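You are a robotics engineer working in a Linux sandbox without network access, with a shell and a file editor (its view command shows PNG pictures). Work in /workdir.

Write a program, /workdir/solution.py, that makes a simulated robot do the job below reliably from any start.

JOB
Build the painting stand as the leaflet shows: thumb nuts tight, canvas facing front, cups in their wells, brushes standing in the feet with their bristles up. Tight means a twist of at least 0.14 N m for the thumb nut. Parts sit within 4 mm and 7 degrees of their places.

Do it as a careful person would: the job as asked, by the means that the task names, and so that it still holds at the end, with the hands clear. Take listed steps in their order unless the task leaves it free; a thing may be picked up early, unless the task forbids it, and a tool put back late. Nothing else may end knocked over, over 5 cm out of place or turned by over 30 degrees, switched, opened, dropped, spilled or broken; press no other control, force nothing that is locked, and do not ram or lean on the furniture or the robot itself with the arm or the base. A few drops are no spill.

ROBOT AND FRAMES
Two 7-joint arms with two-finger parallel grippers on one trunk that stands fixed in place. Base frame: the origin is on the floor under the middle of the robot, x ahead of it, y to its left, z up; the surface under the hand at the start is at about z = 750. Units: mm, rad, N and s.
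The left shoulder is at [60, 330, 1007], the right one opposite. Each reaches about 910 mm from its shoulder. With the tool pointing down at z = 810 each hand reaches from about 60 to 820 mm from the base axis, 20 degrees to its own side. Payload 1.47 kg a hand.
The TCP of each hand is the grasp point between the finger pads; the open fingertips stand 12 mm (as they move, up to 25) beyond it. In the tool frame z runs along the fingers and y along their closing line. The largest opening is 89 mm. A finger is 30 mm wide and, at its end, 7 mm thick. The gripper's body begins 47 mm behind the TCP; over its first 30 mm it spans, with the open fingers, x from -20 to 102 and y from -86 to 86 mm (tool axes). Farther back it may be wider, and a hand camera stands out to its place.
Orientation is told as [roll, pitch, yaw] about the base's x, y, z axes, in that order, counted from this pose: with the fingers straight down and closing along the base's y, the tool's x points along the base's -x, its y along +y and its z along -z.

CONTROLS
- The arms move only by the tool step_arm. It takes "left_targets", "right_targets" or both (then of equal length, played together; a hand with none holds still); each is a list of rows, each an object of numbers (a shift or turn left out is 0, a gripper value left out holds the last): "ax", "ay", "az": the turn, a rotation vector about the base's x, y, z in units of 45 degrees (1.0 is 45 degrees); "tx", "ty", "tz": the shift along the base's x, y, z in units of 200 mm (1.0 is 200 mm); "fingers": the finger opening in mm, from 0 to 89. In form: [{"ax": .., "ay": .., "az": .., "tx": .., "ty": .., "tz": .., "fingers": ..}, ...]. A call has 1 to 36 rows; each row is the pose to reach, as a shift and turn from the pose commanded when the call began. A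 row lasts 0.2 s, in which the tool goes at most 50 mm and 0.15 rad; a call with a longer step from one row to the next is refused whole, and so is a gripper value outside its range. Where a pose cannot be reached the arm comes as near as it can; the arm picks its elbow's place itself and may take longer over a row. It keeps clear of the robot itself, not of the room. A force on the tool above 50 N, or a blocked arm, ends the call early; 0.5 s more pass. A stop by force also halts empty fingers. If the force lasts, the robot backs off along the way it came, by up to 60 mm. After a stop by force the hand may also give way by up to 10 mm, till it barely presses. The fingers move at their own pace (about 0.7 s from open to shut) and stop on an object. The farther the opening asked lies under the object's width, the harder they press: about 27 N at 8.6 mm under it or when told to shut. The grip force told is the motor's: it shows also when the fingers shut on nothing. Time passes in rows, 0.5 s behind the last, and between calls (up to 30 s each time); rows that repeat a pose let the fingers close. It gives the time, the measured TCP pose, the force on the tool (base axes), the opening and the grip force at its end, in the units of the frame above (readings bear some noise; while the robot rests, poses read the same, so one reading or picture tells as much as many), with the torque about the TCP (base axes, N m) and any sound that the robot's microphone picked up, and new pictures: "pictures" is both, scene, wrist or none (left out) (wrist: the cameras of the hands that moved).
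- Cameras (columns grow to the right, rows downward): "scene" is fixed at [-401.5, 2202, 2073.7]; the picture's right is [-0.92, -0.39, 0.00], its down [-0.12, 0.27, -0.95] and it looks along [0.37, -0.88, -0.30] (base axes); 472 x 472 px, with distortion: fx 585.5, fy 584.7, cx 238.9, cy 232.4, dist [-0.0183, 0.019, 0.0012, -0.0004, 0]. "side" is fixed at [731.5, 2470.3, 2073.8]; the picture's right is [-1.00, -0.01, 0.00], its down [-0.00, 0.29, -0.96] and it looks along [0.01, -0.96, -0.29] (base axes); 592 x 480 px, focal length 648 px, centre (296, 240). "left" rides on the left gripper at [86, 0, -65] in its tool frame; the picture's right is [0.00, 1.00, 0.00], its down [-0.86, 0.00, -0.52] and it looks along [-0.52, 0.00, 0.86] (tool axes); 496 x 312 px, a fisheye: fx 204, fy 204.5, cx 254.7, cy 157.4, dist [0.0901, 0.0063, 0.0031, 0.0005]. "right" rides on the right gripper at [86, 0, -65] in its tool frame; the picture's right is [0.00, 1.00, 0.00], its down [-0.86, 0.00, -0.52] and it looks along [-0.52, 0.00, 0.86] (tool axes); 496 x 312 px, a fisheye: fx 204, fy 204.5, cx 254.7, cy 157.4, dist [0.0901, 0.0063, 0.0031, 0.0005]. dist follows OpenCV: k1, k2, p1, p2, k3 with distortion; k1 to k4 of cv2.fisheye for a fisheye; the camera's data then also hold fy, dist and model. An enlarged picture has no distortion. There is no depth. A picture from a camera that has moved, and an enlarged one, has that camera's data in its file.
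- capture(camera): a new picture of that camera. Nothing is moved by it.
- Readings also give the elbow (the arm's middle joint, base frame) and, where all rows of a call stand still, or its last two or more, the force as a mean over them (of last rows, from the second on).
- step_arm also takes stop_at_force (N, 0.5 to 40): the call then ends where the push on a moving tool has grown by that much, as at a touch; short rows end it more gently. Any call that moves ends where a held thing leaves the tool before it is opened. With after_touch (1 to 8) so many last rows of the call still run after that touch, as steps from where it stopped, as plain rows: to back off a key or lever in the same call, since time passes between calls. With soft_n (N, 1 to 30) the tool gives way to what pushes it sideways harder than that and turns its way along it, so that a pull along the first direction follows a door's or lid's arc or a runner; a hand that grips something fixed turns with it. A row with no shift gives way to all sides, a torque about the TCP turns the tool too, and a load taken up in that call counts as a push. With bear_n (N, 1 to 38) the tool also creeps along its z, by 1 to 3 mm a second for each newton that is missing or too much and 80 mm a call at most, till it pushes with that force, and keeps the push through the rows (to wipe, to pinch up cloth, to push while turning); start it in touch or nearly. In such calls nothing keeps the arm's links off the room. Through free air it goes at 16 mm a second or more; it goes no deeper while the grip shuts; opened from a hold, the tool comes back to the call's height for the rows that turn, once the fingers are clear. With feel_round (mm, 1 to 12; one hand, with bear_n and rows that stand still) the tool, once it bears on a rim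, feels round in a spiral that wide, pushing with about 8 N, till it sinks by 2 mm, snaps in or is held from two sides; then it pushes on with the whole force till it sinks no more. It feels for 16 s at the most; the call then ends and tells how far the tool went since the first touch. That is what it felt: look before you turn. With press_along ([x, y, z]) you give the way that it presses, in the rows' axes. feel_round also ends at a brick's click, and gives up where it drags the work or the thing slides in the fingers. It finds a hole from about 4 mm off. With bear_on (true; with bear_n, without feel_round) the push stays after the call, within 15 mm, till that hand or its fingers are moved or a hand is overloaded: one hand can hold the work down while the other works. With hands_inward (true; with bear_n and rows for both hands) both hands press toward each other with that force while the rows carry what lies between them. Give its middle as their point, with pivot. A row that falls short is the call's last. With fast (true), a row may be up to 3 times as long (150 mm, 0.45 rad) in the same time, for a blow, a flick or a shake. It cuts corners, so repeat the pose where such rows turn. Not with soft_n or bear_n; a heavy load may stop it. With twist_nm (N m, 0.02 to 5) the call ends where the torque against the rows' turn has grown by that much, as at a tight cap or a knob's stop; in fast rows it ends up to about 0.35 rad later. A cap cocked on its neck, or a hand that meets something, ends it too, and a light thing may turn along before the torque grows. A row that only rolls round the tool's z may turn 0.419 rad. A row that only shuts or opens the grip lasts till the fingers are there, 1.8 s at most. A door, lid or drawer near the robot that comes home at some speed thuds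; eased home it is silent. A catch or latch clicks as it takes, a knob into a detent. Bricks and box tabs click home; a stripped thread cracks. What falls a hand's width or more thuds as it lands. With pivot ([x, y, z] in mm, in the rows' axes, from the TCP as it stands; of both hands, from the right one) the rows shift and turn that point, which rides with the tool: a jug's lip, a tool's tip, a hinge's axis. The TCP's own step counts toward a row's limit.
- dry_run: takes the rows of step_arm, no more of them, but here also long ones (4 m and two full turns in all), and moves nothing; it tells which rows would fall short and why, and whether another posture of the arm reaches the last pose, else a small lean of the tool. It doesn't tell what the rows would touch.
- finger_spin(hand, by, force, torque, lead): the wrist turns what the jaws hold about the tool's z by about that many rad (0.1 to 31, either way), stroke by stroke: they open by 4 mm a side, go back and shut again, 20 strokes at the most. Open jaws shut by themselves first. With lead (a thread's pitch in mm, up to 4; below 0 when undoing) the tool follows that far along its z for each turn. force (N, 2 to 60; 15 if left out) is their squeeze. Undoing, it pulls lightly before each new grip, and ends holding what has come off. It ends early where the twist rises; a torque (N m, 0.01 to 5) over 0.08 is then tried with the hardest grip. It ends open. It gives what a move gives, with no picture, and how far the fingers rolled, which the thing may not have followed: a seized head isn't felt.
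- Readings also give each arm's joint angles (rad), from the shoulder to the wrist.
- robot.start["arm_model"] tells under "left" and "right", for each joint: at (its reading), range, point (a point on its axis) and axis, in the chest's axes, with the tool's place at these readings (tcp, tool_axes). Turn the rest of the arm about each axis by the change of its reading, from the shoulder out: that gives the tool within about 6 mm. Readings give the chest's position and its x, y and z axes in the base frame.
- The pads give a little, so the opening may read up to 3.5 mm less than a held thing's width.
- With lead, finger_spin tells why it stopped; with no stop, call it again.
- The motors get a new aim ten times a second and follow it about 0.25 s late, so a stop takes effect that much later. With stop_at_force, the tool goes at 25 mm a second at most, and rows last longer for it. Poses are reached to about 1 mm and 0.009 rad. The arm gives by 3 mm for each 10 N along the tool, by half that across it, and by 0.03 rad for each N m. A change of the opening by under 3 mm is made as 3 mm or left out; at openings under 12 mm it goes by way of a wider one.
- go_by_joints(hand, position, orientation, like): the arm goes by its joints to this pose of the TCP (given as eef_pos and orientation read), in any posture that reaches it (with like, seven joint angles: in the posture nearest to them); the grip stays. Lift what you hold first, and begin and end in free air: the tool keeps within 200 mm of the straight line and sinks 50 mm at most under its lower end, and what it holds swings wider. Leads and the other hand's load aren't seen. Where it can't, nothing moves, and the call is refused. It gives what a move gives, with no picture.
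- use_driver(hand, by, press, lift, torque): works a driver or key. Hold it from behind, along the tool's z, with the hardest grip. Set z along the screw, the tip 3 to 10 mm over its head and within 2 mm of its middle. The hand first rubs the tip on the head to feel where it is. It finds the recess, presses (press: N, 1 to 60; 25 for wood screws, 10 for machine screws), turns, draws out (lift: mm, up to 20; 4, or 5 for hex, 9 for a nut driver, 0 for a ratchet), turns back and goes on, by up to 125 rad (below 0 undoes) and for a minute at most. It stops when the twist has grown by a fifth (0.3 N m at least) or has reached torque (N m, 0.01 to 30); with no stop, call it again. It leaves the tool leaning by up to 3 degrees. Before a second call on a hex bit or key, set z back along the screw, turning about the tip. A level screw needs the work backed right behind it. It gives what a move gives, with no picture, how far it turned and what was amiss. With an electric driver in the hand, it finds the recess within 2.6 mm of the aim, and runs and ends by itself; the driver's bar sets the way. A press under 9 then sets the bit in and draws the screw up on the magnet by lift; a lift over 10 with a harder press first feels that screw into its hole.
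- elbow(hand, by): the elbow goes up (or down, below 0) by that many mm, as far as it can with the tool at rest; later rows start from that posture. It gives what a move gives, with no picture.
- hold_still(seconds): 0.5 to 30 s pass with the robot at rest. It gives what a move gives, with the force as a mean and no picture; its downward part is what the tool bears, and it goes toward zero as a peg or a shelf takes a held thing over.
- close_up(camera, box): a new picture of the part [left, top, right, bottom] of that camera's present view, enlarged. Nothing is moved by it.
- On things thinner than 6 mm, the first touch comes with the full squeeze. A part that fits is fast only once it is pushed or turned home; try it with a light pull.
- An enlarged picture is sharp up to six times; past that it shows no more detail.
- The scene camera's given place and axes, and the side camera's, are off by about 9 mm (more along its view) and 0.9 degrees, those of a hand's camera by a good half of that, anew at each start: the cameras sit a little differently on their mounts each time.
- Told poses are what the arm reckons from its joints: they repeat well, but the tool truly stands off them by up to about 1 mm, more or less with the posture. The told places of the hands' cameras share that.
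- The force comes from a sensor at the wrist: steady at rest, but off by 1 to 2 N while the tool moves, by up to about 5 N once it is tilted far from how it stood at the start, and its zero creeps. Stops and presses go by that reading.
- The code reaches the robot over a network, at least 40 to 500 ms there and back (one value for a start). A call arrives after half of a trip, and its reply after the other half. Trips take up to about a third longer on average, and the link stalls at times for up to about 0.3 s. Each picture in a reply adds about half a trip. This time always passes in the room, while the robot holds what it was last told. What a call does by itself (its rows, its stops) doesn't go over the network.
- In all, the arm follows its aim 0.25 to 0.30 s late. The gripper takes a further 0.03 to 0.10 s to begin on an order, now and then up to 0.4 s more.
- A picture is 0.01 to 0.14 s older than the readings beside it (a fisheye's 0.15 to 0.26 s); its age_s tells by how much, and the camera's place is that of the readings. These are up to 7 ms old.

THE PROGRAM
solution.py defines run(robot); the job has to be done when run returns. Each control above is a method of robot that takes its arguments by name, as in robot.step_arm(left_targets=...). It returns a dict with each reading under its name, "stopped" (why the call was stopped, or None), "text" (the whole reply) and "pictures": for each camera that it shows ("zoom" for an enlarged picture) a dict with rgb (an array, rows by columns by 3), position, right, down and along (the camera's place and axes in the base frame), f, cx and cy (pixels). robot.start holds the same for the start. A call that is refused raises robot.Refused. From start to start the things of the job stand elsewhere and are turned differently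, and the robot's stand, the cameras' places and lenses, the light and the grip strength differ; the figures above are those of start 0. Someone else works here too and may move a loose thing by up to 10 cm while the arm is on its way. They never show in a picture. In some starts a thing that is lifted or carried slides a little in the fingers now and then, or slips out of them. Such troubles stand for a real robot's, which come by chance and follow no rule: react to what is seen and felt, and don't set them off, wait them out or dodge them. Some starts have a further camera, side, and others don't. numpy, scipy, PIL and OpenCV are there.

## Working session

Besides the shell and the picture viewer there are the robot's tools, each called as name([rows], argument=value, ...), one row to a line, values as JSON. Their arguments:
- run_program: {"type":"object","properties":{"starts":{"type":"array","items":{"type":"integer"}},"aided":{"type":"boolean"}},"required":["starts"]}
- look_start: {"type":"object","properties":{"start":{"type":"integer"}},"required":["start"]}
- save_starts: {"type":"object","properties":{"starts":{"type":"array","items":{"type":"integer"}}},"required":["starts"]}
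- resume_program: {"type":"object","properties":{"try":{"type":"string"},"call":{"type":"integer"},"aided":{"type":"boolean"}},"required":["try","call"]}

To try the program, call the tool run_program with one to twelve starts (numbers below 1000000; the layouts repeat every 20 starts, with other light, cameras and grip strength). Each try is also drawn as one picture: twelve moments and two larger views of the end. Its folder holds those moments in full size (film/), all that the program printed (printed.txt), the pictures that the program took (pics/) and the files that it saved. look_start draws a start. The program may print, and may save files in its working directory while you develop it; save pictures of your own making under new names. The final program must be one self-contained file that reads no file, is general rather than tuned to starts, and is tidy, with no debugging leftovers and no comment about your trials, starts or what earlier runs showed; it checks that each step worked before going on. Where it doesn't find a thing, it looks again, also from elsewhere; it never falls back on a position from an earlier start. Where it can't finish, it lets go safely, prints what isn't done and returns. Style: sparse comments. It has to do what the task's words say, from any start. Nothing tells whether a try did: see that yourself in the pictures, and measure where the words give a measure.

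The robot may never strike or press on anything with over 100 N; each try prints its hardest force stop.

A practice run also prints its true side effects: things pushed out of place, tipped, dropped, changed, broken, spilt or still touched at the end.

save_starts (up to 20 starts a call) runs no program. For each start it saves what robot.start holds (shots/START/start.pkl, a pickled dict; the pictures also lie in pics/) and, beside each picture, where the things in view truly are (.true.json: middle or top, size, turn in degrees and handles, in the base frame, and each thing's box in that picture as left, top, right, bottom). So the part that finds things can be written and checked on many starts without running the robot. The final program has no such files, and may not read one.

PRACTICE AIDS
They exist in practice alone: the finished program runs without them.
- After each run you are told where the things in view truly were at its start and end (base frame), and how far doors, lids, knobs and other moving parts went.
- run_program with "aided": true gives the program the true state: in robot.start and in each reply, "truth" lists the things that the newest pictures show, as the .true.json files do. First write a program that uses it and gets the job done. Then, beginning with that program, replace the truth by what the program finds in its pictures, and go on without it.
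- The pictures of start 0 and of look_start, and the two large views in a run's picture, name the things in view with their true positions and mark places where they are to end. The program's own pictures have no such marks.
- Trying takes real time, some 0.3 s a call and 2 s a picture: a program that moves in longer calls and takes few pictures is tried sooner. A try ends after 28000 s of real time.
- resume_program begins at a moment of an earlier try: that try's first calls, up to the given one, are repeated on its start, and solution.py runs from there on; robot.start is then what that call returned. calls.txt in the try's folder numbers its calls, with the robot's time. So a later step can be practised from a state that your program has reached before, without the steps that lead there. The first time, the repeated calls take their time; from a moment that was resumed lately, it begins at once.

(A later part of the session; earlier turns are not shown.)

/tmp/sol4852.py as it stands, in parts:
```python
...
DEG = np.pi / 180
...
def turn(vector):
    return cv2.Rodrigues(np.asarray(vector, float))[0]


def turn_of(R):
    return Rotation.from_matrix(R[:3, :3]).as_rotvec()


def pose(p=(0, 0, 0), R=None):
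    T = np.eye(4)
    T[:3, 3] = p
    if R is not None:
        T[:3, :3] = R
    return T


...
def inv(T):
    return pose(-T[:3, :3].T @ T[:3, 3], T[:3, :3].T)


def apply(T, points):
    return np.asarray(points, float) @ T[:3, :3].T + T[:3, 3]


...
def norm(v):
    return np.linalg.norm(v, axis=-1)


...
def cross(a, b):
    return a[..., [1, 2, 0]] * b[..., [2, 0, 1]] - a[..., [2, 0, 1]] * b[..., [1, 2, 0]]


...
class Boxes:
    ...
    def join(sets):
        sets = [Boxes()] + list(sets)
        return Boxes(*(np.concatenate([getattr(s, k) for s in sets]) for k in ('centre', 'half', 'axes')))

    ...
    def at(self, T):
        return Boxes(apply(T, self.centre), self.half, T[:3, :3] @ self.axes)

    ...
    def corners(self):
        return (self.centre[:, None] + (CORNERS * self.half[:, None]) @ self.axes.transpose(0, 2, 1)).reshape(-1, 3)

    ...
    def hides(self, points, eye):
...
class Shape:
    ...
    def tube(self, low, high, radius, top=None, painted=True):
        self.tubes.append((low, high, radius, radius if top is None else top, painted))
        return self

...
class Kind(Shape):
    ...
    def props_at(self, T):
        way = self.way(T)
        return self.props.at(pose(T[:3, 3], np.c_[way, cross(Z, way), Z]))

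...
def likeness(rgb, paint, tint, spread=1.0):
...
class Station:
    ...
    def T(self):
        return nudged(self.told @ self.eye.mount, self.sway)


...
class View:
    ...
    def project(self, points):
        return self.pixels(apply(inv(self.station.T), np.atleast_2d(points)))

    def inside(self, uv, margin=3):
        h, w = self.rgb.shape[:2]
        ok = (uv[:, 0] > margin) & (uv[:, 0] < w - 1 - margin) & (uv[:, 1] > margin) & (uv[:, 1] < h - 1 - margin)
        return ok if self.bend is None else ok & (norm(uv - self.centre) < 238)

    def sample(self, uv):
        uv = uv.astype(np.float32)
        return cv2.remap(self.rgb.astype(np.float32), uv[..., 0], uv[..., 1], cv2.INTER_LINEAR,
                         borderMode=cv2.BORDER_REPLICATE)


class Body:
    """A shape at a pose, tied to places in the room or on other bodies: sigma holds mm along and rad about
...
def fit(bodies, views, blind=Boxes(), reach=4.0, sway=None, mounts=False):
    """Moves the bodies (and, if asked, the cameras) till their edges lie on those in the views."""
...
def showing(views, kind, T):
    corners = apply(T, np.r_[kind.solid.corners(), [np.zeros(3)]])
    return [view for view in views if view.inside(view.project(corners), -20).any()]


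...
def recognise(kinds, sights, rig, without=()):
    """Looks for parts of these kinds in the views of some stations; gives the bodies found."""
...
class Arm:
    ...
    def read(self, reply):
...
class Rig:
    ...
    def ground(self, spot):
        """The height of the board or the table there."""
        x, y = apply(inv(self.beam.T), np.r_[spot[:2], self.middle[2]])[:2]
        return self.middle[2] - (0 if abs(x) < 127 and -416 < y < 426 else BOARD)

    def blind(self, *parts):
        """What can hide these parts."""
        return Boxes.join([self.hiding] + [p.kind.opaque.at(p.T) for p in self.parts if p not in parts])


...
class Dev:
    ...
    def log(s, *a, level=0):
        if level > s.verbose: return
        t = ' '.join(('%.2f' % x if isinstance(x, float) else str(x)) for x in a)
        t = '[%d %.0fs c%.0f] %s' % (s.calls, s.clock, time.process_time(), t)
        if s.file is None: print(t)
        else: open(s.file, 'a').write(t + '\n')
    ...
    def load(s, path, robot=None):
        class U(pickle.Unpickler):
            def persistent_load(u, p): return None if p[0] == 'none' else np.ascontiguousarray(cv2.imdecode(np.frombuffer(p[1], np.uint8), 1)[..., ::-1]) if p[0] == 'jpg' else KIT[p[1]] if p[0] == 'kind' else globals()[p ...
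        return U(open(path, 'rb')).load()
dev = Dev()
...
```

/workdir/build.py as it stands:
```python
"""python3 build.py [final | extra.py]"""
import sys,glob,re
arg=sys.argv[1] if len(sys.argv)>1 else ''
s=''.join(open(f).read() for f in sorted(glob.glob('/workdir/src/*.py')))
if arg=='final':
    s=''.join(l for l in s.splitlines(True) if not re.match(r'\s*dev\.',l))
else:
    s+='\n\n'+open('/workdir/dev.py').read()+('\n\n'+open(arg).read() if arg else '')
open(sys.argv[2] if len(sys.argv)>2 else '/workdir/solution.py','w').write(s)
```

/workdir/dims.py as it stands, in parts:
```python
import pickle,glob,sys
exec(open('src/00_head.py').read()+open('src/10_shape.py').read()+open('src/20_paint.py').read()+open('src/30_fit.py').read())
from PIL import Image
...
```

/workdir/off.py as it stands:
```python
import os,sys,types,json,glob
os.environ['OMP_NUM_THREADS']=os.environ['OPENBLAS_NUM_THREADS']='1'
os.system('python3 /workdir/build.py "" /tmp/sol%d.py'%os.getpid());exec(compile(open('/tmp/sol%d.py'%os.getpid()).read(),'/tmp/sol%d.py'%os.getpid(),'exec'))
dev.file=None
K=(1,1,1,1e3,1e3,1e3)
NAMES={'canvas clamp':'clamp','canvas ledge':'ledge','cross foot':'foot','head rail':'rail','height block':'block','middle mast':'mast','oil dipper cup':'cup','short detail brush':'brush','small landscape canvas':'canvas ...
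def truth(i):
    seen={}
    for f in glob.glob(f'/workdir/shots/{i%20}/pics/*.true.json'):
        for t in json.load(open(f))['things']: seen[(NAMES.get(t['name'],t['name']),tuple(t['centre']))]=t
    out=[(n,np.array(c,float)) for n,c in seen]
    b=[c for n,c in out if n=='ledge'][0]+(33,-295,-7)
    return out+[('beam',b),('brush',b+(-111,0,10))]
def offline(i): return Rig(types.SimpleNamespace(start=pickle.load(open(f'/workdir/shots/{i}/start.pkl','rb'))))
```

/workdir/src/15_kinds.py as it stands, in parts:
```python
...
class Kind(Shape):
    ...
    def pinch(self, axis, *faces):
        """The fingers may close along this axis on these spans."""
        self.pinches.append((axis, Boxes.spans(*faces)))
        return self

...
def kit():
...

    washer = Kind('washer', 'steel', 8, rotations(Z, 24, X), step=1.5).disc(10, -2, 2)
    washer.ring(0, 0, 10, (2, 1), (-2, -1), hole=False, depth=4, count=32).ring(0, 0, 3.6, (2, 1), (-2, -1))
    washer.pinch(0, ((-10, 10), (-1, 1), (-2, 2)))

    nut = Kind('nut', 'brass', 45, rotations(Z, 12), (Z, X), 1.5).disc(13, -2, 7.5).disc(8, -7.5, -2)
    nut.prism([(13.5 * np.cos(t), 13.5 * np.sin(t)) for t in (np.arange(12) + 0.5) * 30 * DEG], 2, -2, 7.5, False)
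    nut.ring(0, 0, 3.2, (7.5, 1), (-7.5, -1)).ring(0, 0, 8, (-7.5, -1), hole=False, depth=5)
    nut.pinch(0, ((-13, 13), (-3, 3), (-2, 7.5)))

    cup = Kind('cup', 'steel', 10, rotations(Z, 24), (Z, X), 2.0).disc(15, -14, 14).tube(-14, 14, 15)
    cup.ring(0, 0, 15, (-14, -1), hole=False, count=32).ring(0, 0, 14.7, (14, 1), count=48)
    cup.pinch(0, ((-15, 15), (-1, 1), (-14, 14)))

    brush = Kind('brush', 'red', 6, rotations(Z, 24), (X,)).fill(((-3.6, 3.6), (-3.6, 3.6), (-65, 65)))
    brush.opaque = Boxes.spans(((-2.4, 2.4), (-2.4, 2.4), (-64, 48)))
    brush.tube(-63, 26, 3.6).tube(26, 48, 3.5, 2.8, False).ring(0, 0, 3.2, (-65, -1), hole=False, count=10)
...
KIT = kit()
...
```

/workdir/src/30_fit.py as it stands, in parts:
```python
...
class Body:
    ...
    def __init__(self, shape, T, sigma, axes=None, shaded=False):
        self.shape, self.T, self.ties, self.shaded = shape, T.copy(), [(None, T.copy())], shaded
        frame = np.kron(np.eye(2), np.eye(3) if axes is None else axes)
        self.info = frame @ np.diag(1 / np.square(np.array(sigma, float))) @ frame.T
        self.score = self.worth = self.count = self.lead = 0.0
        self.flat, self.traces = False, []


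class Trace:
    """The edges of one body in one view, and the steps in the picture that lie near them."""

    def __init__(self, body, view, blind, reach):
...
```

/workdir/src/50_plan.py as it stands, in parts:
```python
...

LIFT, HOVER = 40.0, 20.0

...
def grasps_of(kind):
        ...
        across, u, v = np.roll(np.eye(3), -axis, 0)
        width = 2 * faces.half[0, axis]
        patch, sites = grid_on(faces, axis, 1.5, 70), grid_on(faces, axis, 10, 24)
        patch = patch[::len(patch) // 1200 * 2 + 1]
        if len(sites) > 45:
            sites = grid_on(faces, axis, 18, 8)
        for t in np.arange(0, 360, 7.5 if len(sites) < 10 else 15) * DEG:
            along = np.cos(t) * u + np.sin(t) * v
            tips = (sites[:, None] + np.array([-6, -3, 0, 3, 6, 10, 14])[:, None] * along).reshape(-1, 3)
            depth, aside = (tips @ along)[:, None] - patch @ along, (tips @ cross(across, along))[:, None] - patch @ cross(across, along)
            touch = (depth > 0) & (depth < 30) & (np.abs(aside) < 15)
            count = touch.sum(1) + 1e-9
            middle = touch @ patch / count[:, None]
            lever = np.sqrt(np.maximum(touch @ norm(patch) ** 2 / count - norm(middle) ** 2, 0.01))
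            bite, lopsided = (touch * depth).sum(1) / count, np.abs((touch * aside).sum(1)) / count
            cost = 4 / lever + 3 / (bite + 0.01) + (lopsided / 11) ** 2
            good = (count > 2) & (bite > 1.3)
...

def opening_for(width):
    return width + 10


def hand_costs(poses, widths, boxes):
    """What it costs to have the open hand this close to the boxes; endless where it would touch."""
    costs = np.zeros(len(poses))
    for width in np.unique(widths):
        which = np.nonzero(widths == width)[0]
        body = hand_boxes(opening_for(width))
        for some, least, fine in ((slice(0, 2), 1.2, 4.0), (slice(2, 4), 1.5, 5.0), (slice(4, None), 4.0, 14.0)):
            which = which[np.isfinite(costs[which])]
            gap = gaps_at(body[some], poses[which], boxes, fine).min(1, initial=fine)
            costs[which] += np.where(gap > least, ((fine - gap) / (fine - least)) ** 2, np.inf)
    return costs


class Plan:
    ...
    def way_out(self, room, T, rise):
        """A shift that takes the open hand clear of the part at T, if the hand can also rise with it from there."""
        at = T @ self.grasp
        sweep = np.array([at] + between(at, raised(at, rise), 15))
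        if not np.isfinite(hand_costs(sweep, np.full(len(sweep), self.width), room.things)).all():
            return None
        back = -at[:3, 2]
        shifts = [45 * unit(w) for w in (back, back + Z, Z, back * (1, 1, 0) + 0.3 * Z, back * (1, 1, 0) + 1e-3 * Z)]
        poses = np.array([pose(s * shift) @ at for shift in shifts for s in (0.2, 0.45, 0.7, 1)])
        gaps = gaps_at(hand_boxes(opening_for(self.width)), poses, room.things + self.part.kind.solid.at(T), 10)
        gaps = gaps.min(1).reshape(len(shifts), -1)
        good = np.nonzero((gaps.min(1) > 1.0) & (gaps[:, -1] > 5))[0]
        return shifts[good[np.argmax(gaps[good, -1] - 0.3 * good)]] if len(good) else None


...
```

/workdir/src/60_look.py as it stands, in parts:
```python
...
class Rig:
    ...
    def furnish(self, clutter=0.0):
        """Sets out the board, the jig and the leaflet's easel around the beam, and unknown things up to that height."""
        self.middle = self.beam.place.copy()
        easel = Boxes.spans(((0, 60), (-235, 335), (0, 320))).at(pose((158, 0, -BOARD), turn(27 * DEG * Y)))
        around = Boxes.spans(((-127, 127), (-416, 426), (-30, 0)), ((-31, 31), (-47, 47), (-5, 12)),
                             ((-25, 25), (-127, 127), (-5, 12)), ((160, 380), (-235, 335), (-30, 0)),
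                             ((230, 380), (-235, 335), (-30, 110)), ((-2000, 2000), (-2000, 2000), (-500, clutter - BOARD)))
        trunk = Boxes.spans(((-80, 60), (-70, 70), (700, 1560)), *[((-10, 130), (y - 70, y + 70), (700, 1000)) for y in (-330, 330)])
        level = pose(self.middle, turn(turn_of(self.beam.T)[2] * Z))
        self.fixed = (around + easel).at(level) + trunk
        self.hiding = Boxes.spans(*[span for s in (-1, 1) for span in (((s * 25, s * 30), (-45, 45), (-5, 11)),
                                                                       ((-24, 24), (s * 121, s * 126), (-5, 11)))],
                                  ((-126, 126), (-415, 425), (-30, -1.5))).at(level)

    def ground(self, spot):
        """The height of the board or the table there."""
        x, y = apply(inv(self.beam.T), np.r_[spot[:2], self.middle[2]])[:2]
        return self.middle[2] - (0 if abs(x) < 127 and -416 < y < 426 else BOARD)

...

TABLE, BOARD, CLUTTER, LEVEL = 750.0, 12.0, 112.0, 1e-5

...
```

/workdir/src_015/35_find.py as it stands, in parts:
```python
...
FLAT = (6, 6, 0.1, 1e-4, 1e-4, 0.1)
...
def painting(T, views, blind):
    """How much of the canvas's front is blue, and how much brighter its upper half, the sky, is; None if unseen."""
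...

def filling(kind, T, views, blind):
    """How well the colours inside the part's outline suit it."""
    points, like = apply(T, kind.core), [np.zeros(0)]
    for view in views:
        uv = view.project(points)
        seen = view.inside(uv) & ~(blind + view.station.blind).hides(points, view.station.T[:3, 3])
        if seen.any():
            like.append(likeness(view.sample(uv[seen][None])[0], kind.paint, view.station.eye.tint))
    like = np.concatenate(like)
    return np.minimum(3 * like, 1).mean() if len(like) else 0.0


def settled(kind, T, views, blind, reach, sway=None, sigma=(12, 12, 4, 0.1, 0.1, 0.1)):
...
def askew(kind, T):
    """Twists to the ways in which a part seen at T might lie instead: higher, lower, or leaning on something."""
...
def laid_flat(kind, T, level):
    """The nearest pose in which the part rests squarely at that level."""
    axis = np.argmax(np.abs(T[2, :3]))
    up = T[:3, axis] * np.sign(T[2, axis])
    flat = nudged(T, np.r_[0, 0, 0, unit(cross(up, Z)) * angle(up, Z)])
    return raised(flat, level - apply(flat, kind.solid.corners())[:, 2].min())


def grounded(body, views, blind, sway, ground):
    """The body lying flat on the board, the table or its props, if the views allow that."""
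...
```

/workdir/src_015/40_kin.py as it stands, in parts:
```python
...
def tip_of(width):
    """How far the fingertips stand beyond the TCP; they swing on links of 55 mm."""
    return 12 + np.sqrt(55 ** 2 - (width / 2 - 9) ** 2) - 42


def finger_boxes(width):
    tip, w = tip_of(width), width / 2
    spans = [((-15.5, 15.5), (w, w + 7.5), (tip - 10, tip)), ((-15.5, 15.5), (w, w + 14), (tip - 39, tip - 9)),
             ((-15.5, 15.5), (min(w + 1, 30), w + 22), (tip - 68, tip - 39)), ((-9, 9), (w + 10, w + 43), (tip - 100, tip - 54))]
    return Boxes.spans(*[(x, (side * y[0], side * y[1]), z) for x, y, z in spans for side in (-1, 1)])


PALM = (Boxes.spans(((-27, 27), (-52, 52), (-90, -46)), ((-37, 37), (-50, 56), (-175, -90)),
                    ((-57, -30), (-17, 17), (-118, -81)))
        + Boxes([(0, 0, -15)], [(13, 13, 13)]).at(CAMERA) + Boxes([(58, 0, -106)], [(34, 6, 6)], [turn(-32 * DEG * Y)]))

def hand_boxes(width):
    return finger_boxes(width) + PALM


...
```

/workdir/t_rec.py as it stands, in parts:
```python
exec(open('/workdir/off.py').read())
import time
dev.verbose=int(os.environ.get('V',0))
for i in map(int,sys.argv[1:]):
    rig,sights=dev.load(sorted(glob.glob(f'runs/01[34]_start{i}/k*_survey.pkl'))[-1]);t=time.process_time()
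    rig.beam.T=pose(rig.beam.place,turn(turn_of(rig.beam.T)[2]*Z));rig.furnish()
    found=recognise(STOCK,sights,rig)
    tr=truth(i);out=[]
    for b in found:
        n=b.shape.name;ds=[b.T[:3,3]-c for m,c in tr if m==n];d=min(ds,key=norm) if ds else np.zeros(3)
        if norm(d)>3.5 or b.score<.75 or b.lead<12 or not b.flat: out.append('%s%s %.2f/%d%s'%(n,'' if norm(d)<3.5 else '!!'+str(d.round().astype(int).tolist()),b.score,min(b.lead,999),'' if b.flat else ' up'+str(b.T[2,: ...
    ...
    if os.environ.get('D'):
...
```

```bash
cd /workdir; rm -rf src_016; cp -r src src_016; python3 - <<'E'
import re
def sub(f,a,b,n=1):
    s=open('src/'+f).read(); assert s.count(a)>=1,(f,a); 
    if n==1: assert s.count(a)==1,(f,a,s.count(a))
    open('src/'+f,'w').write(s.replace(a,b))
open('sub.py','w').write('''def sub(f,a,b,n=1):
    s=open('/workdir/src/'+f).read(); assert s.count(a)==n,(f,a,s.count(a))
    open('/workdir/src/'+f,'w').write(s.replace(a,b))
def between(f,a,b,new):
    s=open('/workdir/src/'+f).read(); i=s.index(a); j=s.index(b,i+1) if b else len(s)
    open('/workdir/src/'+f,'w').write(s[:i]+new+s[j:])
''')
sub('15_kinds.py',"    nut.pinch(0, ((-13, 13), (-3, 3), (-2, 7.5)))","    nut.tube(-2, 7.5, 13.2).tube(-7.5, -2, 8).pinch(0, ((-13, 13), (-3, 3), (-2, 7.5)))")
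sub('40_kin.py','''def finger_boxes(width):
    tip, w = tip_of(width), width / 2
    spans = [((-15.5, 15.5), (w, w + 7.5), (tip - 10, tip)), ((-15.5, 15.5), (w, w + 14), (tip - 39, tip - 9)),
''','''def finger_boxes(width, sweep=0.0):
    """The fingers at that opening, with all that they sweep as they open farther by so much."""
    tip, pad, w = tip_of(np.clip(18, width, width + sweep)), width / 2, (width + sweep) / 2
    spans = [((-15.5, 15.5), (pad, w + 7.5), (tip - 10, tip)), ((-15.5, 15.5), (pad, w + 14), (tip - 39, tip - 9)),
''')
sub('40_kin.py','''def hand_boxes(width):
    return finger_boxes(width) + PALM''','''def hand_boxes(width, sweep=0.0):
    return finger_boxes(width, sweep) + PALM''')
sub('50_plan.py',"[-6, -3, 0, 3, 6, 10, 14]","[-6, -3, 0, 1.5, 2.7, 6, 10, 14]")
sub('50_plan.py','''def opening_for(width):
    return width + 10


''','')
sub('50_plan.py',"LIFT, HOVER = 40.0, 20.0","LIFT, HOVER, GAPE = 40.0, 20.0, 10.0")
sub('50_plan.py',"body = hand_boxes(opening_for(width))","body = hand_boxes(width, GAPE)")
sub('50_plan.py',"hand_boxes(opening_for(self.width))","hand_boxes(self.width + GAPE)")
sub('60_look.py',"((-127, 127), (-416, 426), (-30, 0))","((-BOARD_X, BOARD_X), (-BOARD_Y, BOARD_Y), (-30, -TOUCH))")
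sub('60_look.py',"(-500, clutter - BOARD)","(-500, clutter - BOARD - TOUCH)")
sub('60_look.py',"((-126, 126), (-415, 425), (-30, -1.5))","((1 - BOARD_X, BOARD_X - 1), (1 - BOARD_Y, BOARD_Y - 1), (-30, -1.5))")
sub('60_look.py',"abs(x) < 127 and -416 < y < 426","abs(x) < BOARD_X and abs(y) < BOARD_Y")
sub('60_look.py',"TABLE, BOARD, CLUTTER, LEVEL = 750.0, 12.0, 112.0, 1e-5","TABLE, BOARD, BOARD_X, BOARD_Y = 750.0, 12.0, 134.0, 440.0\nCLUTTER, TOUCH, LEVEL = 112.0, 0.8, 1e-5")
E
cat > t_nut.py <<'E'
exec(open('off.py').read())
rig,sights=dev.load('runs/016_start3/k0094_survey.pkl')
dev.verbose=1;rig.furnish()
found=recognise([KIT['nut']]*2,sights,rig)
print([(b.T[:3,3],b.score) for b in found],rig.middle)
T0=pose(rig.middle+(-97,428,1),turn(np.pi/2*X))
ims=[]
for v in showing(sum(sights,[]),KIT['nut'],T0):
    u,w=v.project(T0[:3,3])[0].astype(int)
    im=v.rgb.copy()
    for p in v.project(rig.middle+np.array([(x,y,0) for x in range(-134,0,8) for y in (440,)]+[(-134,y,0) for y in range(300,440,8)])): cv2.circle(im,(int(p[0]),int(p[1])),0,(255,0,0),-1)
    ims.append(cv2.resize(cv2.getRectSubPix(im,(160,160),(float(u),float(w))),(480,480),interpolation=cv2.INTER_CUBIC)[::-1,::-1])
Image.fromarray(np.hstack(ims)).save('v/a.png')
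E
python3 t_nut.py
```

```text
[0 0s c0] registered [-0.48  0.54  1.55  2.94  1.5  -1.82] 0.97 391.97
[0 0s c1] registered [-0.38  0.38  0.14  1.44  1.17 -1.89] 0.95 410.43
[0 0s c1] registered [ 0.05  0.35  0.38 -3.03 -0.5  -0.84] 0.96 407.81
[0 0s c1] registered [-0.14  0.11  0.23 -2.11  0.56 -0.94] 0.90 241.07
[0 0s c1]    try nut False 1.06 [ 407. -243.  769.] [ 406. -241.  769.] 0.91 213.83 47.21
[0 0s c1]    try nut False 0.68 [422. 518. 757.] [419. 521. 755.] 0.53 243.44 43.91
[0 0s c1]    try nut False 0.55 [491. 468. 769.] [491. 468. 773.] 0.35 202.45 34.08
[0 0s c1]    try nut False 0.54 [487. 262. 769.] [489. 262. 771.] 0.32 310.16 inf
[0 0s c1]    try nut False 0.49 [372. 311. 757.] [369. 314. 756.] 0.26 225.69 inf
[0 0s c2]    try nut True 0.68 [422. 518. 763.] [419. 520. 757.] 0.55 234.15 18.63
[0 0s c2]    try nut True 0.55 [491. 468. 763.] [492. 468. 765.] 0.35 184.73 inf
[0 0s c3]    try nut True 0.54 [487. 262. 763.] [490. 264. 761.] 0.28 217.94 inf
[0 0s c3]    try nut True 0.49 [372. 311. 763.] [367. 313. 755.] 0.32 227.31 inf
[0 0s c3]    try nut True 0.46 [346. 460. 763.] [341. 458. 758.] 0.32 197.83 inf
[(array([ 406.05, -240.92,  769.49]), np.float64(0.9058738589757718)), (array([418.52, 519.54, 757.02]), np.float64(0.5518260347693745))] [524.15  70.59 761.99]
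```

View /workdir/v/a.png

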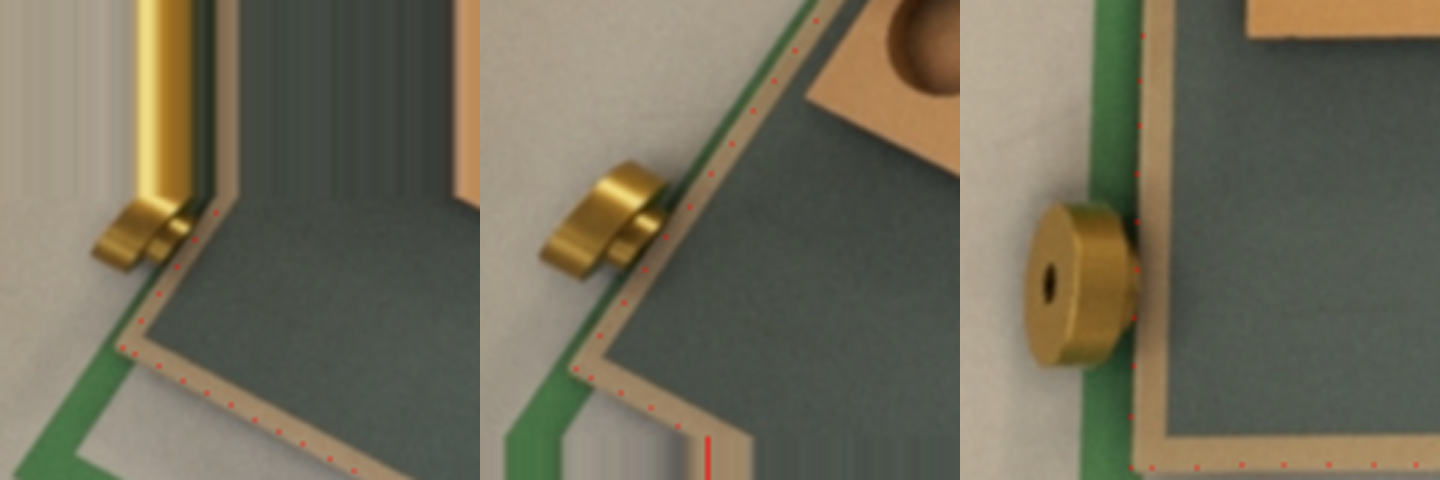

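```bash
cd /workdir; cat > t_rim.py <<'E'
exec(open('off.py').read())
for f in ('016_start3/k0094','016_start8/k0092','016_start11/k0084'):
  rig,sights=dev.load(f'runs/{f}_survey.pkl')
  for sight in sights:
    beam, station = Body(rig.beam.kind, rig.beam.T, (0.01, 0.01, 0.01, 1e-5, 1e-5, 1e-5)), sight[0].station
    fit([beam], showing(sight, beam.shape, beam.T), rig.blind(rig.beam), 6, (1.0, 0.004))
  for name,ax,s,c in (('y+',1,1,440),('y-',1,-1,440),('x+',0,1,134),('x-',0,-1,134)):
    out=[]
    for sight in sights:
      eye=apply(inv(rig.beam.T),sight[0].station.T[:3,3]); u=np.arange(-20,16,0.25)
      prof=[]
      for v in sight:
        for o in (np.arange(-110,110,10) if ax else eye[1]+np.arange(-60,60,6)):
          P=np.zeros((len(u),3));P[:,ax]=s*(c+u);P[:,1-ax]=o
          uv=v.project(apply(rig.beam.T,P))
          if v.inside(uv).all(): prof.append(v.sample(uv[None])[0])
      if len(prof)>5:
        p=np.median(prof,0);g=norm(np.gradient(p,axis=0));from scipy.signal import find_peaks
        pk=find_peaks(g,height=1.2)[0]
        out.append('t%.2f:%s'%((c-s*eye[ax])/eye[2],u[pk].round(1).tolist()))
    print(f[4:11],name,' '.join(out))
E
python3 t_rim.py
```

```text
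start3/ y+ t0.72:[-9.0, -8.0, -3.8, -2.0, 0.2, 2.0, 4.8, 7.5] t0.11:[-19.8, -17.2, -7.8, -6.5, -4.2, -2.0, -0.2, 2.0, 3.5, 4.5, 7.0, 9.0, 10.8, 11.2, 11.8, 12.2, 13.8, 14.5]
start3/ y- t0.71:[-18.5, -16.5, -13.5, -12.8, -11.5, -6.5, -5.2, -2.2, -0.5, 0.5, 2.0, 2.5, 3.2, 4.0, 5.8, 7.5, 8.0, 9.2, 10.8, 11.8, 13.0] t0.11:[-18.5, -16.8, -14.5, -10.8, -9.0, -8.5, -8.0, -5.5, -3.8, -3.2, -2.8, -2.2, 0.0, 2.0, 2.5, 4.8, 5.5, 8.0, 9.5, 10.5, 12.0, 13.2, 14.0, 14.5]
start3/ x+ t0.37:[-4.8, -2.2, 0.5, 2.8, 4.0, 5.0, 6.8, 8.0, 10.8, 12.2] t0.37:[-16.8, -6.0, -4.2, -1.8, -0.2, 2.2, 3.2, 4.2, 5.0, 6.0, 9.8, 13.5, 14.8] t0.36:[-5.0, -1.5, 0.5, 1.5, 3.0, 4.8, 5.5, 6.2, 7.5, 8.5, 9.0, 10.2, 11.8, 13.5, 14.8] t0.36:[-18.8, -17.2, -16.2, -15.8, -14.8, -13.5, -12.8, -11.8, -10.2, -9.2, -8.5, -7.5, -5.0, -1.2, 0.5, 1.5, 2.8, 4.2, 6.0, 7.2, 9.0, 10.0, 14.0]
start3/ x- t0.26:[-4.5, -1.0, 0.2, 1.0, 3.0, 4.8, 6.0, 7.0] t0.26:[-5.0, -3.0, -2.0, 0.8, 2.0, 2.8, 4.2, 4.8, 6.5, 10.8] t0.26:[-4.8, 0.8, 1.2, 2.5, 3.5, 4.2, 5.5, 6.2, 6.8, 7.5, 10.2, 12.8] t0.26:[-15.2, -10.8, -5.5, -4.8, -0.8, 0.2, 1.0, 3.0, 4.0, 4.5, 5.2, 5.8, 7.5, 9.2, 10.5, 12.2, 13.0, 13.5, 14.0]
start8/ y+ t0.73:[-16.0, -9.2, -4.5, 1.2, 4.0, 7.2] t0.11:[-19.5, -19.0, -17.8, -13.2, -12.5, -6.2, -1.5, -0.2, 1.2, 2.0, 2.8, 3.5, 5.0, 6.2, 9.2, 11.8, 13.0]
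start8/ y- t0.71:[-19.5, -9.5, -7.0, -5.0, -3.5, -3.0, -0.2, 1.0, 2.0, 3.8, 4.8, 6.2, 8.5] t0.11:[-14.8, -14.0, -10.0, -8.2, -6.0, -0.5, 1.0, 2.0, 4.0, 5.2, 6.0, 7.2, 8.8, 10.0, 10.8, 13.0, 13.8, 14.5]
start8/ x+ t0.36:[-17.8, -4.8, -1.5, 0.8, 2.2, 3.5, 4.5, 5.5, 6.0, 7.2, 8.0, 9.2, 9.8, 12.2, 14.5] t0.36:[-19.0, -17.0, -14.5, -11.8, -8.2, -4.8, -2.5, -0.2, 0.8, 2.2, 3.2, 4.5, 6.5, 8.8, 9.2, 11.2, 12.5, 13.5] t0.36:[-10.0, -5.0, 0.2, 1.8, 3.2, 4.5, 5.5, 6.2, 7.8, 9.0, 10.2, 11.2, 12.5, 14.0] t0.36:[-19.0, -17.0, -8.0, -5.2, 0.0, 2.8, 4.0, 5.5, 6.8, 8.0, 8.5, 12.2, 13.0]
start8/ x- t0.28:[-19.5, -4.8, -2.8, -1.2, 0.0, 1.0, 1.8, 2.5, 4.5, 6.0, 7.2, 8.0, 9.8, 11.8, 13.2, 14.2] t0.28:[-18.2, -17.0, -15.2, -14.5, -13.2, -11.5, -11.0, -9.8, -8.8, -7.5, -6.8, -5.2, -2.8, -1.5, 0.2, 2.0, 4.0, 4.8, 5.8, 6.2, 6.8, 10.5, 13.8] t0.25:[-4.8, 0.0, 1.0, 3.2, 4.5, 5.2, 6.5, 7.5, 8.8, 11.0, 12.5] t0.25:[-16.2, -15.8, -14.2, -12.5, -10.5, -5.0, -3.0, -0.5, 0.5, 2.5, 4.0, 5.5, 7.2, 8.2, 10.2, 11.8, 13.2, 15.2]
start11 y+ t0.70:[-18.2, -17.5, -15.8, -9.2, -8.5, -4.0, 1.5, 4.8, 6.8, 7.8, 9.2] t0.11:[-6.2, -1.5, -0.2, 2.5, 3.2, 4.0, 9.2, 12.8]
start11 y- t0.71:[-19.2, -18.8, -15.2, -4.5, 0.0, 1.0, 2.8, 4.0, 6.8, 8.2, 9.2] t0.11:[-19.0, -17.0, -15.5, -6.5, -5.2, -1.5, -0.2, 0.2, 1.8, 3.0, 3.8, 5.0, 6.0, 7.0, 7.8, 9.5, 11.0, 13.0, 13.8]
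start11 x+ t0.36:[-9.8, -4.8, 0.8, 2.2, 4.0, 5.0, 6.8, 7.8, 9.0, 10.5, 12.2, 13.0, 15.2] t0.36:[-19.0, -17.0, -15.5, -5.8, -4.8, -2.5, -1.8, 0.0, 0.8, 2.8, 4.8, 5.8, 8.2, 9.5, 11.2, 12.5, 13.5, 15.0] t0.36:[-5.0, -3.8, 0.5, 3.0, 5.0, 6.2, 8.5, 9.5, 10.2, 12.0, 15.0] t0.36:[-18.5, -17.8, -16.5, -16.0, -10.2, -7.5, -6.2, -5.2, 0.2, 1.2, 2.2, 6.0, 9.5, 10.8]
start11 x- t0.26:[-19.2, -13.5, -4.5, 0.2, 1.2, 2.0, 3.8, 5.0, 8.5, 11.2, 12.2, 14.2] t0.26:[-7.5, -4.8, -2.5, -0.2, 0.8, 2.0, 2.8, 3.5, 4.5, 6.0, 7.0, 10.0, 13.8] t0.26:[-4.5, 0.0, 1.0, 3.0, 4.8, 7.2, 8.0, 13.5] t0.26:[-4.5, -3.5, 0.0, 1.0, 1.5, 3.2, 4.5, 6.5, 8.0, 12.5, 13.5]
```

```bash
cd /workdir; python3 - <<'E'
s=open('t_rim.py').read()
s=s.replace("pk=find_peaks(g,height=1.2)[0]","g=cv2.GaussianBlur(g[None].astype(np.float32),(0,0),2.5)[0];pk=find_peaks(g,prominence=0.2*g.max())[0]").replace("p=np.median(prof,0)","p=np.mean(sorted(prof,key=lambda q:np.abs(q-np.median(prof,0)).sum())[:len(prof)*2//3],0)")
open('t_rim.py','w').write(s)
E
python3 t_rim.py
```

```text
start3/ y+ t0.72:[-3.8, 1.8, 4.8] t0.11:[-6.5, -0.5, 9.0]
start3/ y- t0.71:[-5.2, -0.5] t0.11:[-5.5, 0.0]
start3/ x+ t0.37:[-4.8, 0.5] t0.37:[-16.8, -4.5] t0.36:[-5.0, 0.5] t0.36:[-5.0, 0.5]
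start3/ x- t0.26:[-4.5, 1.5] t0.26:[-5.0, 0.8] t0.26:[-4.8, 1.0] t0.26:[-4.8, 0.8]
start8/ y+ t0.73:[-4.5, 1.0, 4.0] t0.11:[-6.2, -0.2, 9.0]
start8/ y- t0.71:[-5.2, -0.2] t0.11:[-6.0, -0.5]
start8/ x+ t0.36:[-4.8, 0.5] t0.36:[-17.0, -4.5] t0.36:[-5.0, 0.2] t0.36:[-5.2, 0.2]
start8/ x- t0.28:[-4.5, 1.0] t0.28:[-5.2, 0.2] t0.25:[-4.5, 1.0] t0.25:[-5.0, 0.8]
start11 y+ t0.70:[-4.0, 1.5, 4.8] t0.11:[-6.2, -0.2, 9.2]
start11 y- t0.71:[-4.5, 0.2] t0.11:[-5.5, 0.0]
start11 x+ t0.36:[-4.8, 0.8] t0.36:[-17.0, -4.8, -0.2] t0.36:[-5.0, 0.5] t0.36:[-5.2, 0.2]
start11 x- t0.26:[-4.5, 1.2] t0.26:[-4.8, 0.8] t0.26:[-4.5, 1.0] t0.26:[-4.5, 1.2]
```

```bash
cd /workdir; python3 - <<'E'
from sub import *
between('35_find.py','def askew','def best_pose','''def askew(kind, T):
    """Twists to the ways in which a part seen at T might lie instead: higher, lower, leaning on something, or toppled."""
    way, shifts = kind.way(T), [6 * Z, 12 * Z]
    if (kind.high - kind.low).max() > 60:
        shifts, leans = shifts + [13 * way], [22 * way, 45 * way, 13 * cross(Z, way)]
    else:
        leans = [lean * turn(a * DEG * Z) @ way for a in (0, 45, 90, 135) for lean in (26, 85)[:len(kind.rests)]]
    return [side * twist for twist in [np.r_[shift, 0, 0, 0] for shift in shifts]
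            + [np.r_[0, 0, 0, lean * DEG] for lean in leans] for side in (1, -1)]


''')
between('35_find.py','def grounded','def overlap','''def grounded(body, views, blind, sway, ground):
    """The body lying flat on the board, the table or its props, if the views allow that."""
    kind = body.shape
    lowest = apply(body.T, kind.solid.corners())[:, 2].min()
    level = max(ground(point) for point in apply(body.T, 0.8 * kind.core))
    flats = [settled(kind, laid_flat(kind, body.T, level + perch), views, blind, 4, sway, FLAT)
             for perch in {0, kind.perch} if abs(level + perch - lowest) < 14]
    flat = max(flats, key=lambda b: b.worth, default=None)
    if flat is None or flat.score < body.score - 0.06:
        return body
    flat.flat, flat.lead = True, body.lead
    return flat


''')
E
python3 t_nut.py | tail -8; sed -i 's#runs/01\[34\]_start{i}/k\*_survey.pkl.))\[-1\]#runs/01[3-9]_start{i}/k00[6-9]*_survey.pkl'"'"'))[0]#' t_rec.py; grep -n survey t_rec.py; (python3 t_rec.py 0 1 2 3 4 5 6 7 > /tmp/a.txt & python3 t_rec.py 8 9 10 11 12 13 14 18 19 > /tmp/b.txt; wait); cat /tmp/a.txt /tmp/b.txt
```

```text
[0 0s c1]    try nut False 0.54 [487. 262. 769.] [489. 262. 771.] 0.32 310.16 inf
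[0 0s c1]    try nut False 0.49 [372. 311. 757.] [369. 314. 756.] 0.26 225.69 inf
[0 0s c3]    try nut True 0.68 [422. 518. 763.] [420. 518. 766.] 0.55 318.42 18.01
[0 0s c3]    try nut True 0.55 [491. 468. 763.]
[0 0s c4]    try nut True 0.54 [487. 262. 763.]
[0 0s c5]    try nut True 0.49 [372. 311. 763.] [369. 315. 758.] 0.39 249.87 20.52
[0 0s c6]    try nut True 0.46 [346. 460. 763.] [341. 461. 763.] 0.44 205.39 24.83
[(array([ 406.05, -240.92,  769.49]), np.float64(0.9058738589757718)), (array([420.38, 517.78, 766.36]), np.float64(0.5532012279965551))] [524.15  70.59 761.99]
5:    rig,sights=dev.load(sorted(glob.glob(f'runs/01[3-9]_start{i}/k00[6-9]*_survey.pkl'))[0]);t=time.process_time()
0 29s 19 MISS [] rail 0.94/999 up[0.2, -0.0, 1.0] | nut 0.91/80 up[-0.1, -0.4, 0.9] | cup 0.75/36
1 36s 19 MISS [] block!![-1, -2, -5] 0.91/70 up[0.4, 0.0, 0.9] | cup 0.71/30 | cup 0.69/28
2 39s 19 MISS [] rail 0.95/999 up[-0.3, -0.1, 1.0] | nut 0.79/36 up[-0.0, 0.2, 1.0] | cup!![-27, 563, -4] 0.75/49 up[0.3, -0.7, -0.7] | cup 0.74/23 | washer 0.72/999
3 33s 19 MISS [] nut 0.76/56 up[0.9, 0.0, 0.5] | washer!![1, -1, -4] 0.58/999 up[0.0, 0.0, 1.0]
4 39s 19 MISS [] clamp 0.94/164 up[-0.3, -0.0, 0.9] | cup 0.69/30
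5 36s 19 MISS [] clamp 0.98/85 up[0.2, 0.1, 1.0] | cup 0.79/46 up[0.1, -0.0, 1.0]
6 45s 19 MISS [] rail 0.92/999 up[0.2, -0.1, 1.0] | cup 0.73/29
7 40s 19 MISS [] rail 0.96/999 up[-0.2, -0.1, 1.0]
8 33s 19 MISS [] rail 0.91/999 up[0.1, -0.1, 1.0]
9 28s 19 MISS [] post 0.91/10 | cup 0.70/40
10 36s 19 MISS [] foot 0.87/41 up[0.0, 0.1, 1.0] | cup 0.74/43 | cup!![-16, 650, 7] 0.71/44 up[-0.2, -0.1, -1.0]
11 35s 19 MISS [] rail 0.87/999 up[0.2, -0.0, 1.0] | block 0.96/151 up[-0.0, -0.4, 0.9]
12 36s 19 MISS [] rail 0.87/999 up[-0.1, -0.1, 1.0] | cup 0.74/47 | cup!![-13, 704, 3] 0.73/34 up[-0.1, -0.1, -1.0]
13 35s 19 MISS [] foot 0.98/0 | cup 0.74/27
14 38s 19 MISS [] rail 0.95/999 up[-0.1, 0.0, 1.0]
18 45s 19 MISS [] clamp 0.99/198 up[-0.2, 0.0, 1.0] | rail 0.95/999 up[0.7, -0.0, 0.7] | cup 0.75/33
19 39s 19 MISS [] block 0.93/55 up[-0.3, 0.2, 0.9] | block 0.95/138 up[0.0, -0.4, 0.9] | nut 0.88/64 up[0.1, -0.4, 0.9]
```

```bash
cd /workdir; cat > t_cup.py <<'E'
exec(open('off.py').read())
ims=[]
for i in (2,10,12,3,1):
    rig,sights=dev.load(sorted(glob.glob(f'runs/01[3-9]_start{i}/k00[6-9]*_survey.pkl'))[0])
    rig.beam.T=pose(rig.beam.place,turn(turn_of(rig.beam.T)[2]*Z));rig.furnish()
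    print(i,[(n,(c-rig.middle).round().tolist()) for n,c in truth(i) if n=='cup'])
    k='cup' if i in(2,10,12) else 'nut' if i==3 else 'block'
    for b in recognise([KIT['ledge'],KIT[k],KIT[k]],sights,rig)[1:]:
        print('  ',b.shape.name,(b.T[:3,3]-rig.middle).round(),b.T[2,:3],round(b.score,2),b.flat)
        vs=showing(sum(sights,[]),b.shape,b.T);vs=sorted(vs,key=lambda v:norm(v.project(b.T[:3,3])[0]-248))[:1]
        for v in vs:
            u,w=v.project(b.T[:3,3])[0]
            ims.append(cv2.resize(cv2.getRectSubPix(v.rgb,(130,130),(float(u),float(w))),(260,260),interpolation=cv2.INTER_CUBIC)[::-1,::-1])
while len(ims)%5: ims.append(ims[0]*0)
Image.fromarray(np.vstack([np.hstack(ims[k:k+5]) for k in range(0,len(ims),5)])).save('v/a.png')
E
python3 t_cup.py
```

```text
2 [('cup', [95.0, -385.0, 14.0]), ('cup', [38.0, -365.0, 14.0])]
   cup [ 10. 198.  11.] [ 0.27 -0.65 -0.71] 0.77 False
   cup [  96. -386.   10.] [-0.03  0.04  1.  ] 0.77 False
10 [('cup', [95.0, -385.0, 14.0]), ('cup', [25.0, -385.0, 14.0])]
   cup [  26. -385.   14.] [-0.  0.  1.] 0.75 True
   cup [  9. 262.  23.] [-0.05 -0.07 -1.  ] 0.73 False
12 [('cup', [94.0, -385.0, 15.0]), ('cup', [24.0, -385.0, 15.0])]
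   cup [  24. -386.   14.] [-0.  0.  1.] 0.74 True
   cup [ 11. 395.  24.] [ 0.31 -0.09 -0.95] 0.73 False
3 [('cup', [96.0, -386.0, 14.0]), ('cup', [26.0, -386.0, 14.0])]
   nut [-116. -311.    7.] [ 0. -0.  1.] 0.9 True
   nut [-104.  448.    3.] [ 0.   -0.87  0.49] 0.79 False
1 [('cup', [80.0, -373.0, 17.0]), ('cup', [25.0, -368.0, 17.0])]
   block [ -37. -373.   15.] [-0. -0.  1.] 0.84 True
   block [-159. -363.    6.] [0.44 0.   0.9 ] 0.91 False
```

View /workdir/v/a.png

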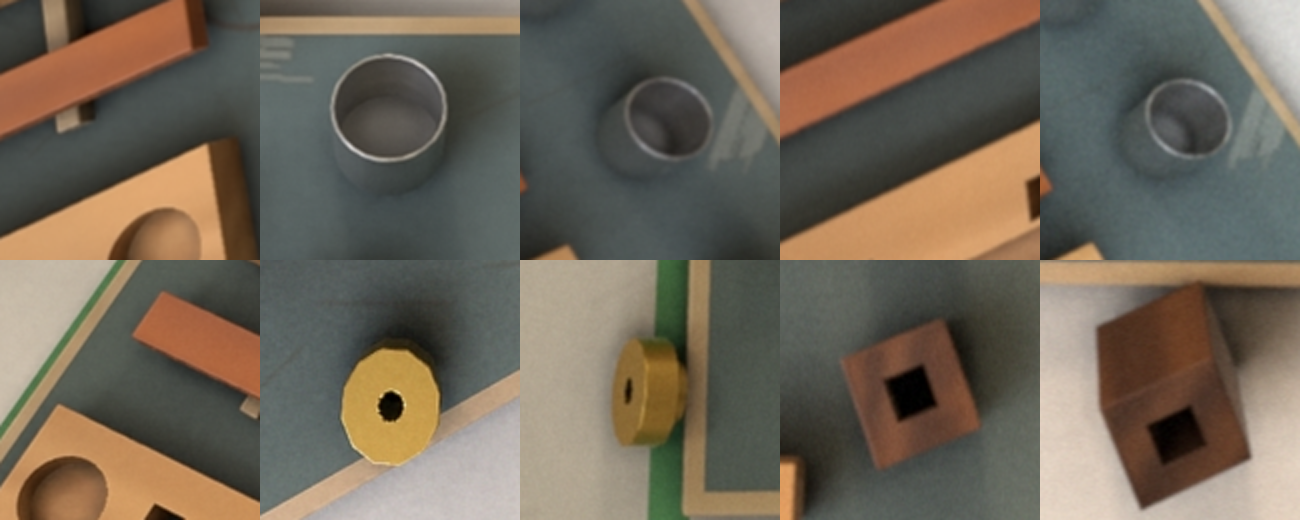

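```bash
cd /workdir; python3 - <<'E'
from sub import *
between('35_find.py','def filling','def askew','''def colours_at(points, views, blind):
    """The colours at some groups of points, from each view that shows a group's first point."""
    found = [np.zeros((0, points.shape[1], 3))]
    for view in views:
        uv = view.project(points.reshape(-1, 3)).reshape(len(points), -1, 2)
        seen = view.inside(uv[:, 0]) & ~(blind + view.station.blind).hides(points[:, 0], view.station.T[:3, 3])
        if seen.any():
            found.append(view.sample(uv[seen]))
    return np.concatenate(found)


def filling(kind, T, views, blind):
    """How well the colours inside the part's outline suit it."""
    like = np.concatenate([likeness(colours_at(apply(T, kind.core)[:, None], [view], blind), kind.paint, view.station.eye.tint)
                           for view in views] + [np.zeros((0, 1))])
    return np.minimum(3 * like, 1).sum() / max(len(like), 1)


def shine(T, views, blind):
    """How much of a cup's rim stands out as a bright line."""
    ring = [[(r * np.cos(t), r * np.sin(t), 14.2) for r in (14.7, 14.2, 15.2, 12.5, 17)] for t in np.arange(0, 360, 10) * DEG]
    grey = colours_at(apply(T, ring), views, blind + KIT['cup'].opaque.at(T)).mean(2) + 10
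    return np.clip(np.log(grey[:, :3].max(1) / grey[:, 3:].min(1)) / 0.2, 0, 1) @ (grey[:, :3].max(1) > 1.03 * grey[:, 3:].max(1)) / (len(grey) + 5)


def settled(kind, T, views, blind, reach, sway=None, sigma=(12, 12, 4, 0.1, 0.1, 0.1)):
    body, views = Body(kind, T, sigma), showing(views, kind, T)
    body.traces = fit([body], views, blind + kind.props_at(T), reach, sway) if views else []
    if kind.name == 'canvas':
        blue, sky = painting(body.T, views, blind) or (0.05, 0.02 * body.T[2, 2])
        body.score *= min(0.6 + 2 * blue, 1.15)
        body.worth += body.count * min(blue, 0.3) * (2 + np.sign(sky))
    elif kind.name == 'cup':
        body.credit(0.5 * (shine(body.T, views, blind) - 0.6))
    else:
        body.credit(min(filling(kind, body.T, views, blind) - 0.8, 0))
    return body


''')
sub('30_fit.py','''        self.flat, self.traces = False, []
''','''        self.flat, self.traces = False, []

    def credit(self, share):
        self.score += share
        self.worth += share * self.count
''')
E
cat >> t_cup.py <<'E'
E
python3 - <<'E'
s=open('/workdir/t_cup.py').read().replace("round(b.score,2),b.flat)","round(b.score,2),b.flat,shine(b.T,sum(sights,[]),rig.hiding))").replace("(2,10,12,3,1)","(2,10,12,0,1,4,5,9)").replace("k='cup' if i in(2,10,12) else 'nut' if i==3 else 'block'","k='cup'").replace("[KIT['ledge'],KIT[k],KIT[k]]","[KIT['ledge'],KIT[k],KIT[k],KIT[k]]")
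open('/workdir/t_cup.py','w').write(s)
E
python3 t_cup.py
```

```text
2 [('cup', [95.0, -385.0, 14.0]), ('cup', [38.0, -365.0, 14.0])]
   cup [  39. -366.   14.] [-0.  0.  1.] 0.87 True 0.8739275962906805
   cup [  96. -386.   10.] [-0.03  0.04  1.  ] 0.91 False 0.7741935483870968
10 [('cup', [95.0, -385.0, 14.0]), ('cup', [25.0, -385.0, 14.0])]
   cup [  26. -386.   14.] [-0.  0.  1.] 0.81 True 0.8924731182795699
   cup [  96. -387.   14.] [-0.  0.  1.] 0.7 True 0.6308357004372164
12 [('cup', [94.0, -385.0, 15.0]), ('cup', [24.0, -385.0, 15.0])]
   cup [  24. -386.   14.] [-0.  0.  1.] 0.82 True 0.7888888888888889
   cup [  95. -386.   14.] [-0.  0.  1.] 0.78 True 0.6623376623376623
0 [('cup', [95.0, -384.0, 14.0]), ('cup', [25.0, -384.0, 14.0])]
   cup [  25. -387.   14.] [-0.  0.  1.] 0.94 True 0.8222222222222222
   cup [  95. -386.   14.] [-0.  0.  1.] 0.88 True 0.922077922077922
1 [('cup', [80.0, -373.0, 17.0]), ('cup', [25.0, -368.0, 17.0])]
   cup [  26. -369.   14.] [-0.  0.  1.] 0.75 True 0.8351648351648352
   cup [  82. -374.   14.] [-0.  0.  1.] 0.71 True 0.5955534488096579
4 [('cup', [95.0, -385.0, 14.0]), ('cup', [25.0, -385.0, 14.0])]
   cup [  95. -386.   14.] [-0.  0.  1.] 0.82 True 0.5102058330714224
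   cup [  25. -385.   14.] [-0.  0.  1.] 0.89 True 0.8279569892473119
5 [('cup', [111.0, -372.0, 15.0]), ('cup', [25.0, -385.0, 15.0])]
   cup [  26. -385.   14.] [-0.  0.  1.] 1.01 True 0.7582417582417582
   cup [ 113. -372.   13.] [0.09 0.01 1.  ] 0.95 False 0.7532467532467533
9 [('cup', [95.0, -385.0, 14.0]), ('cup', [25.0, -385.0, 14.0])]
   cup [  25. -386.   14.] [-0.  0.  1.] 0.92 True 0.8352926471746932
   cup [  95. -385.   14.] [-0.  0.  1.] 0.84 True 0.8507462686567164
```

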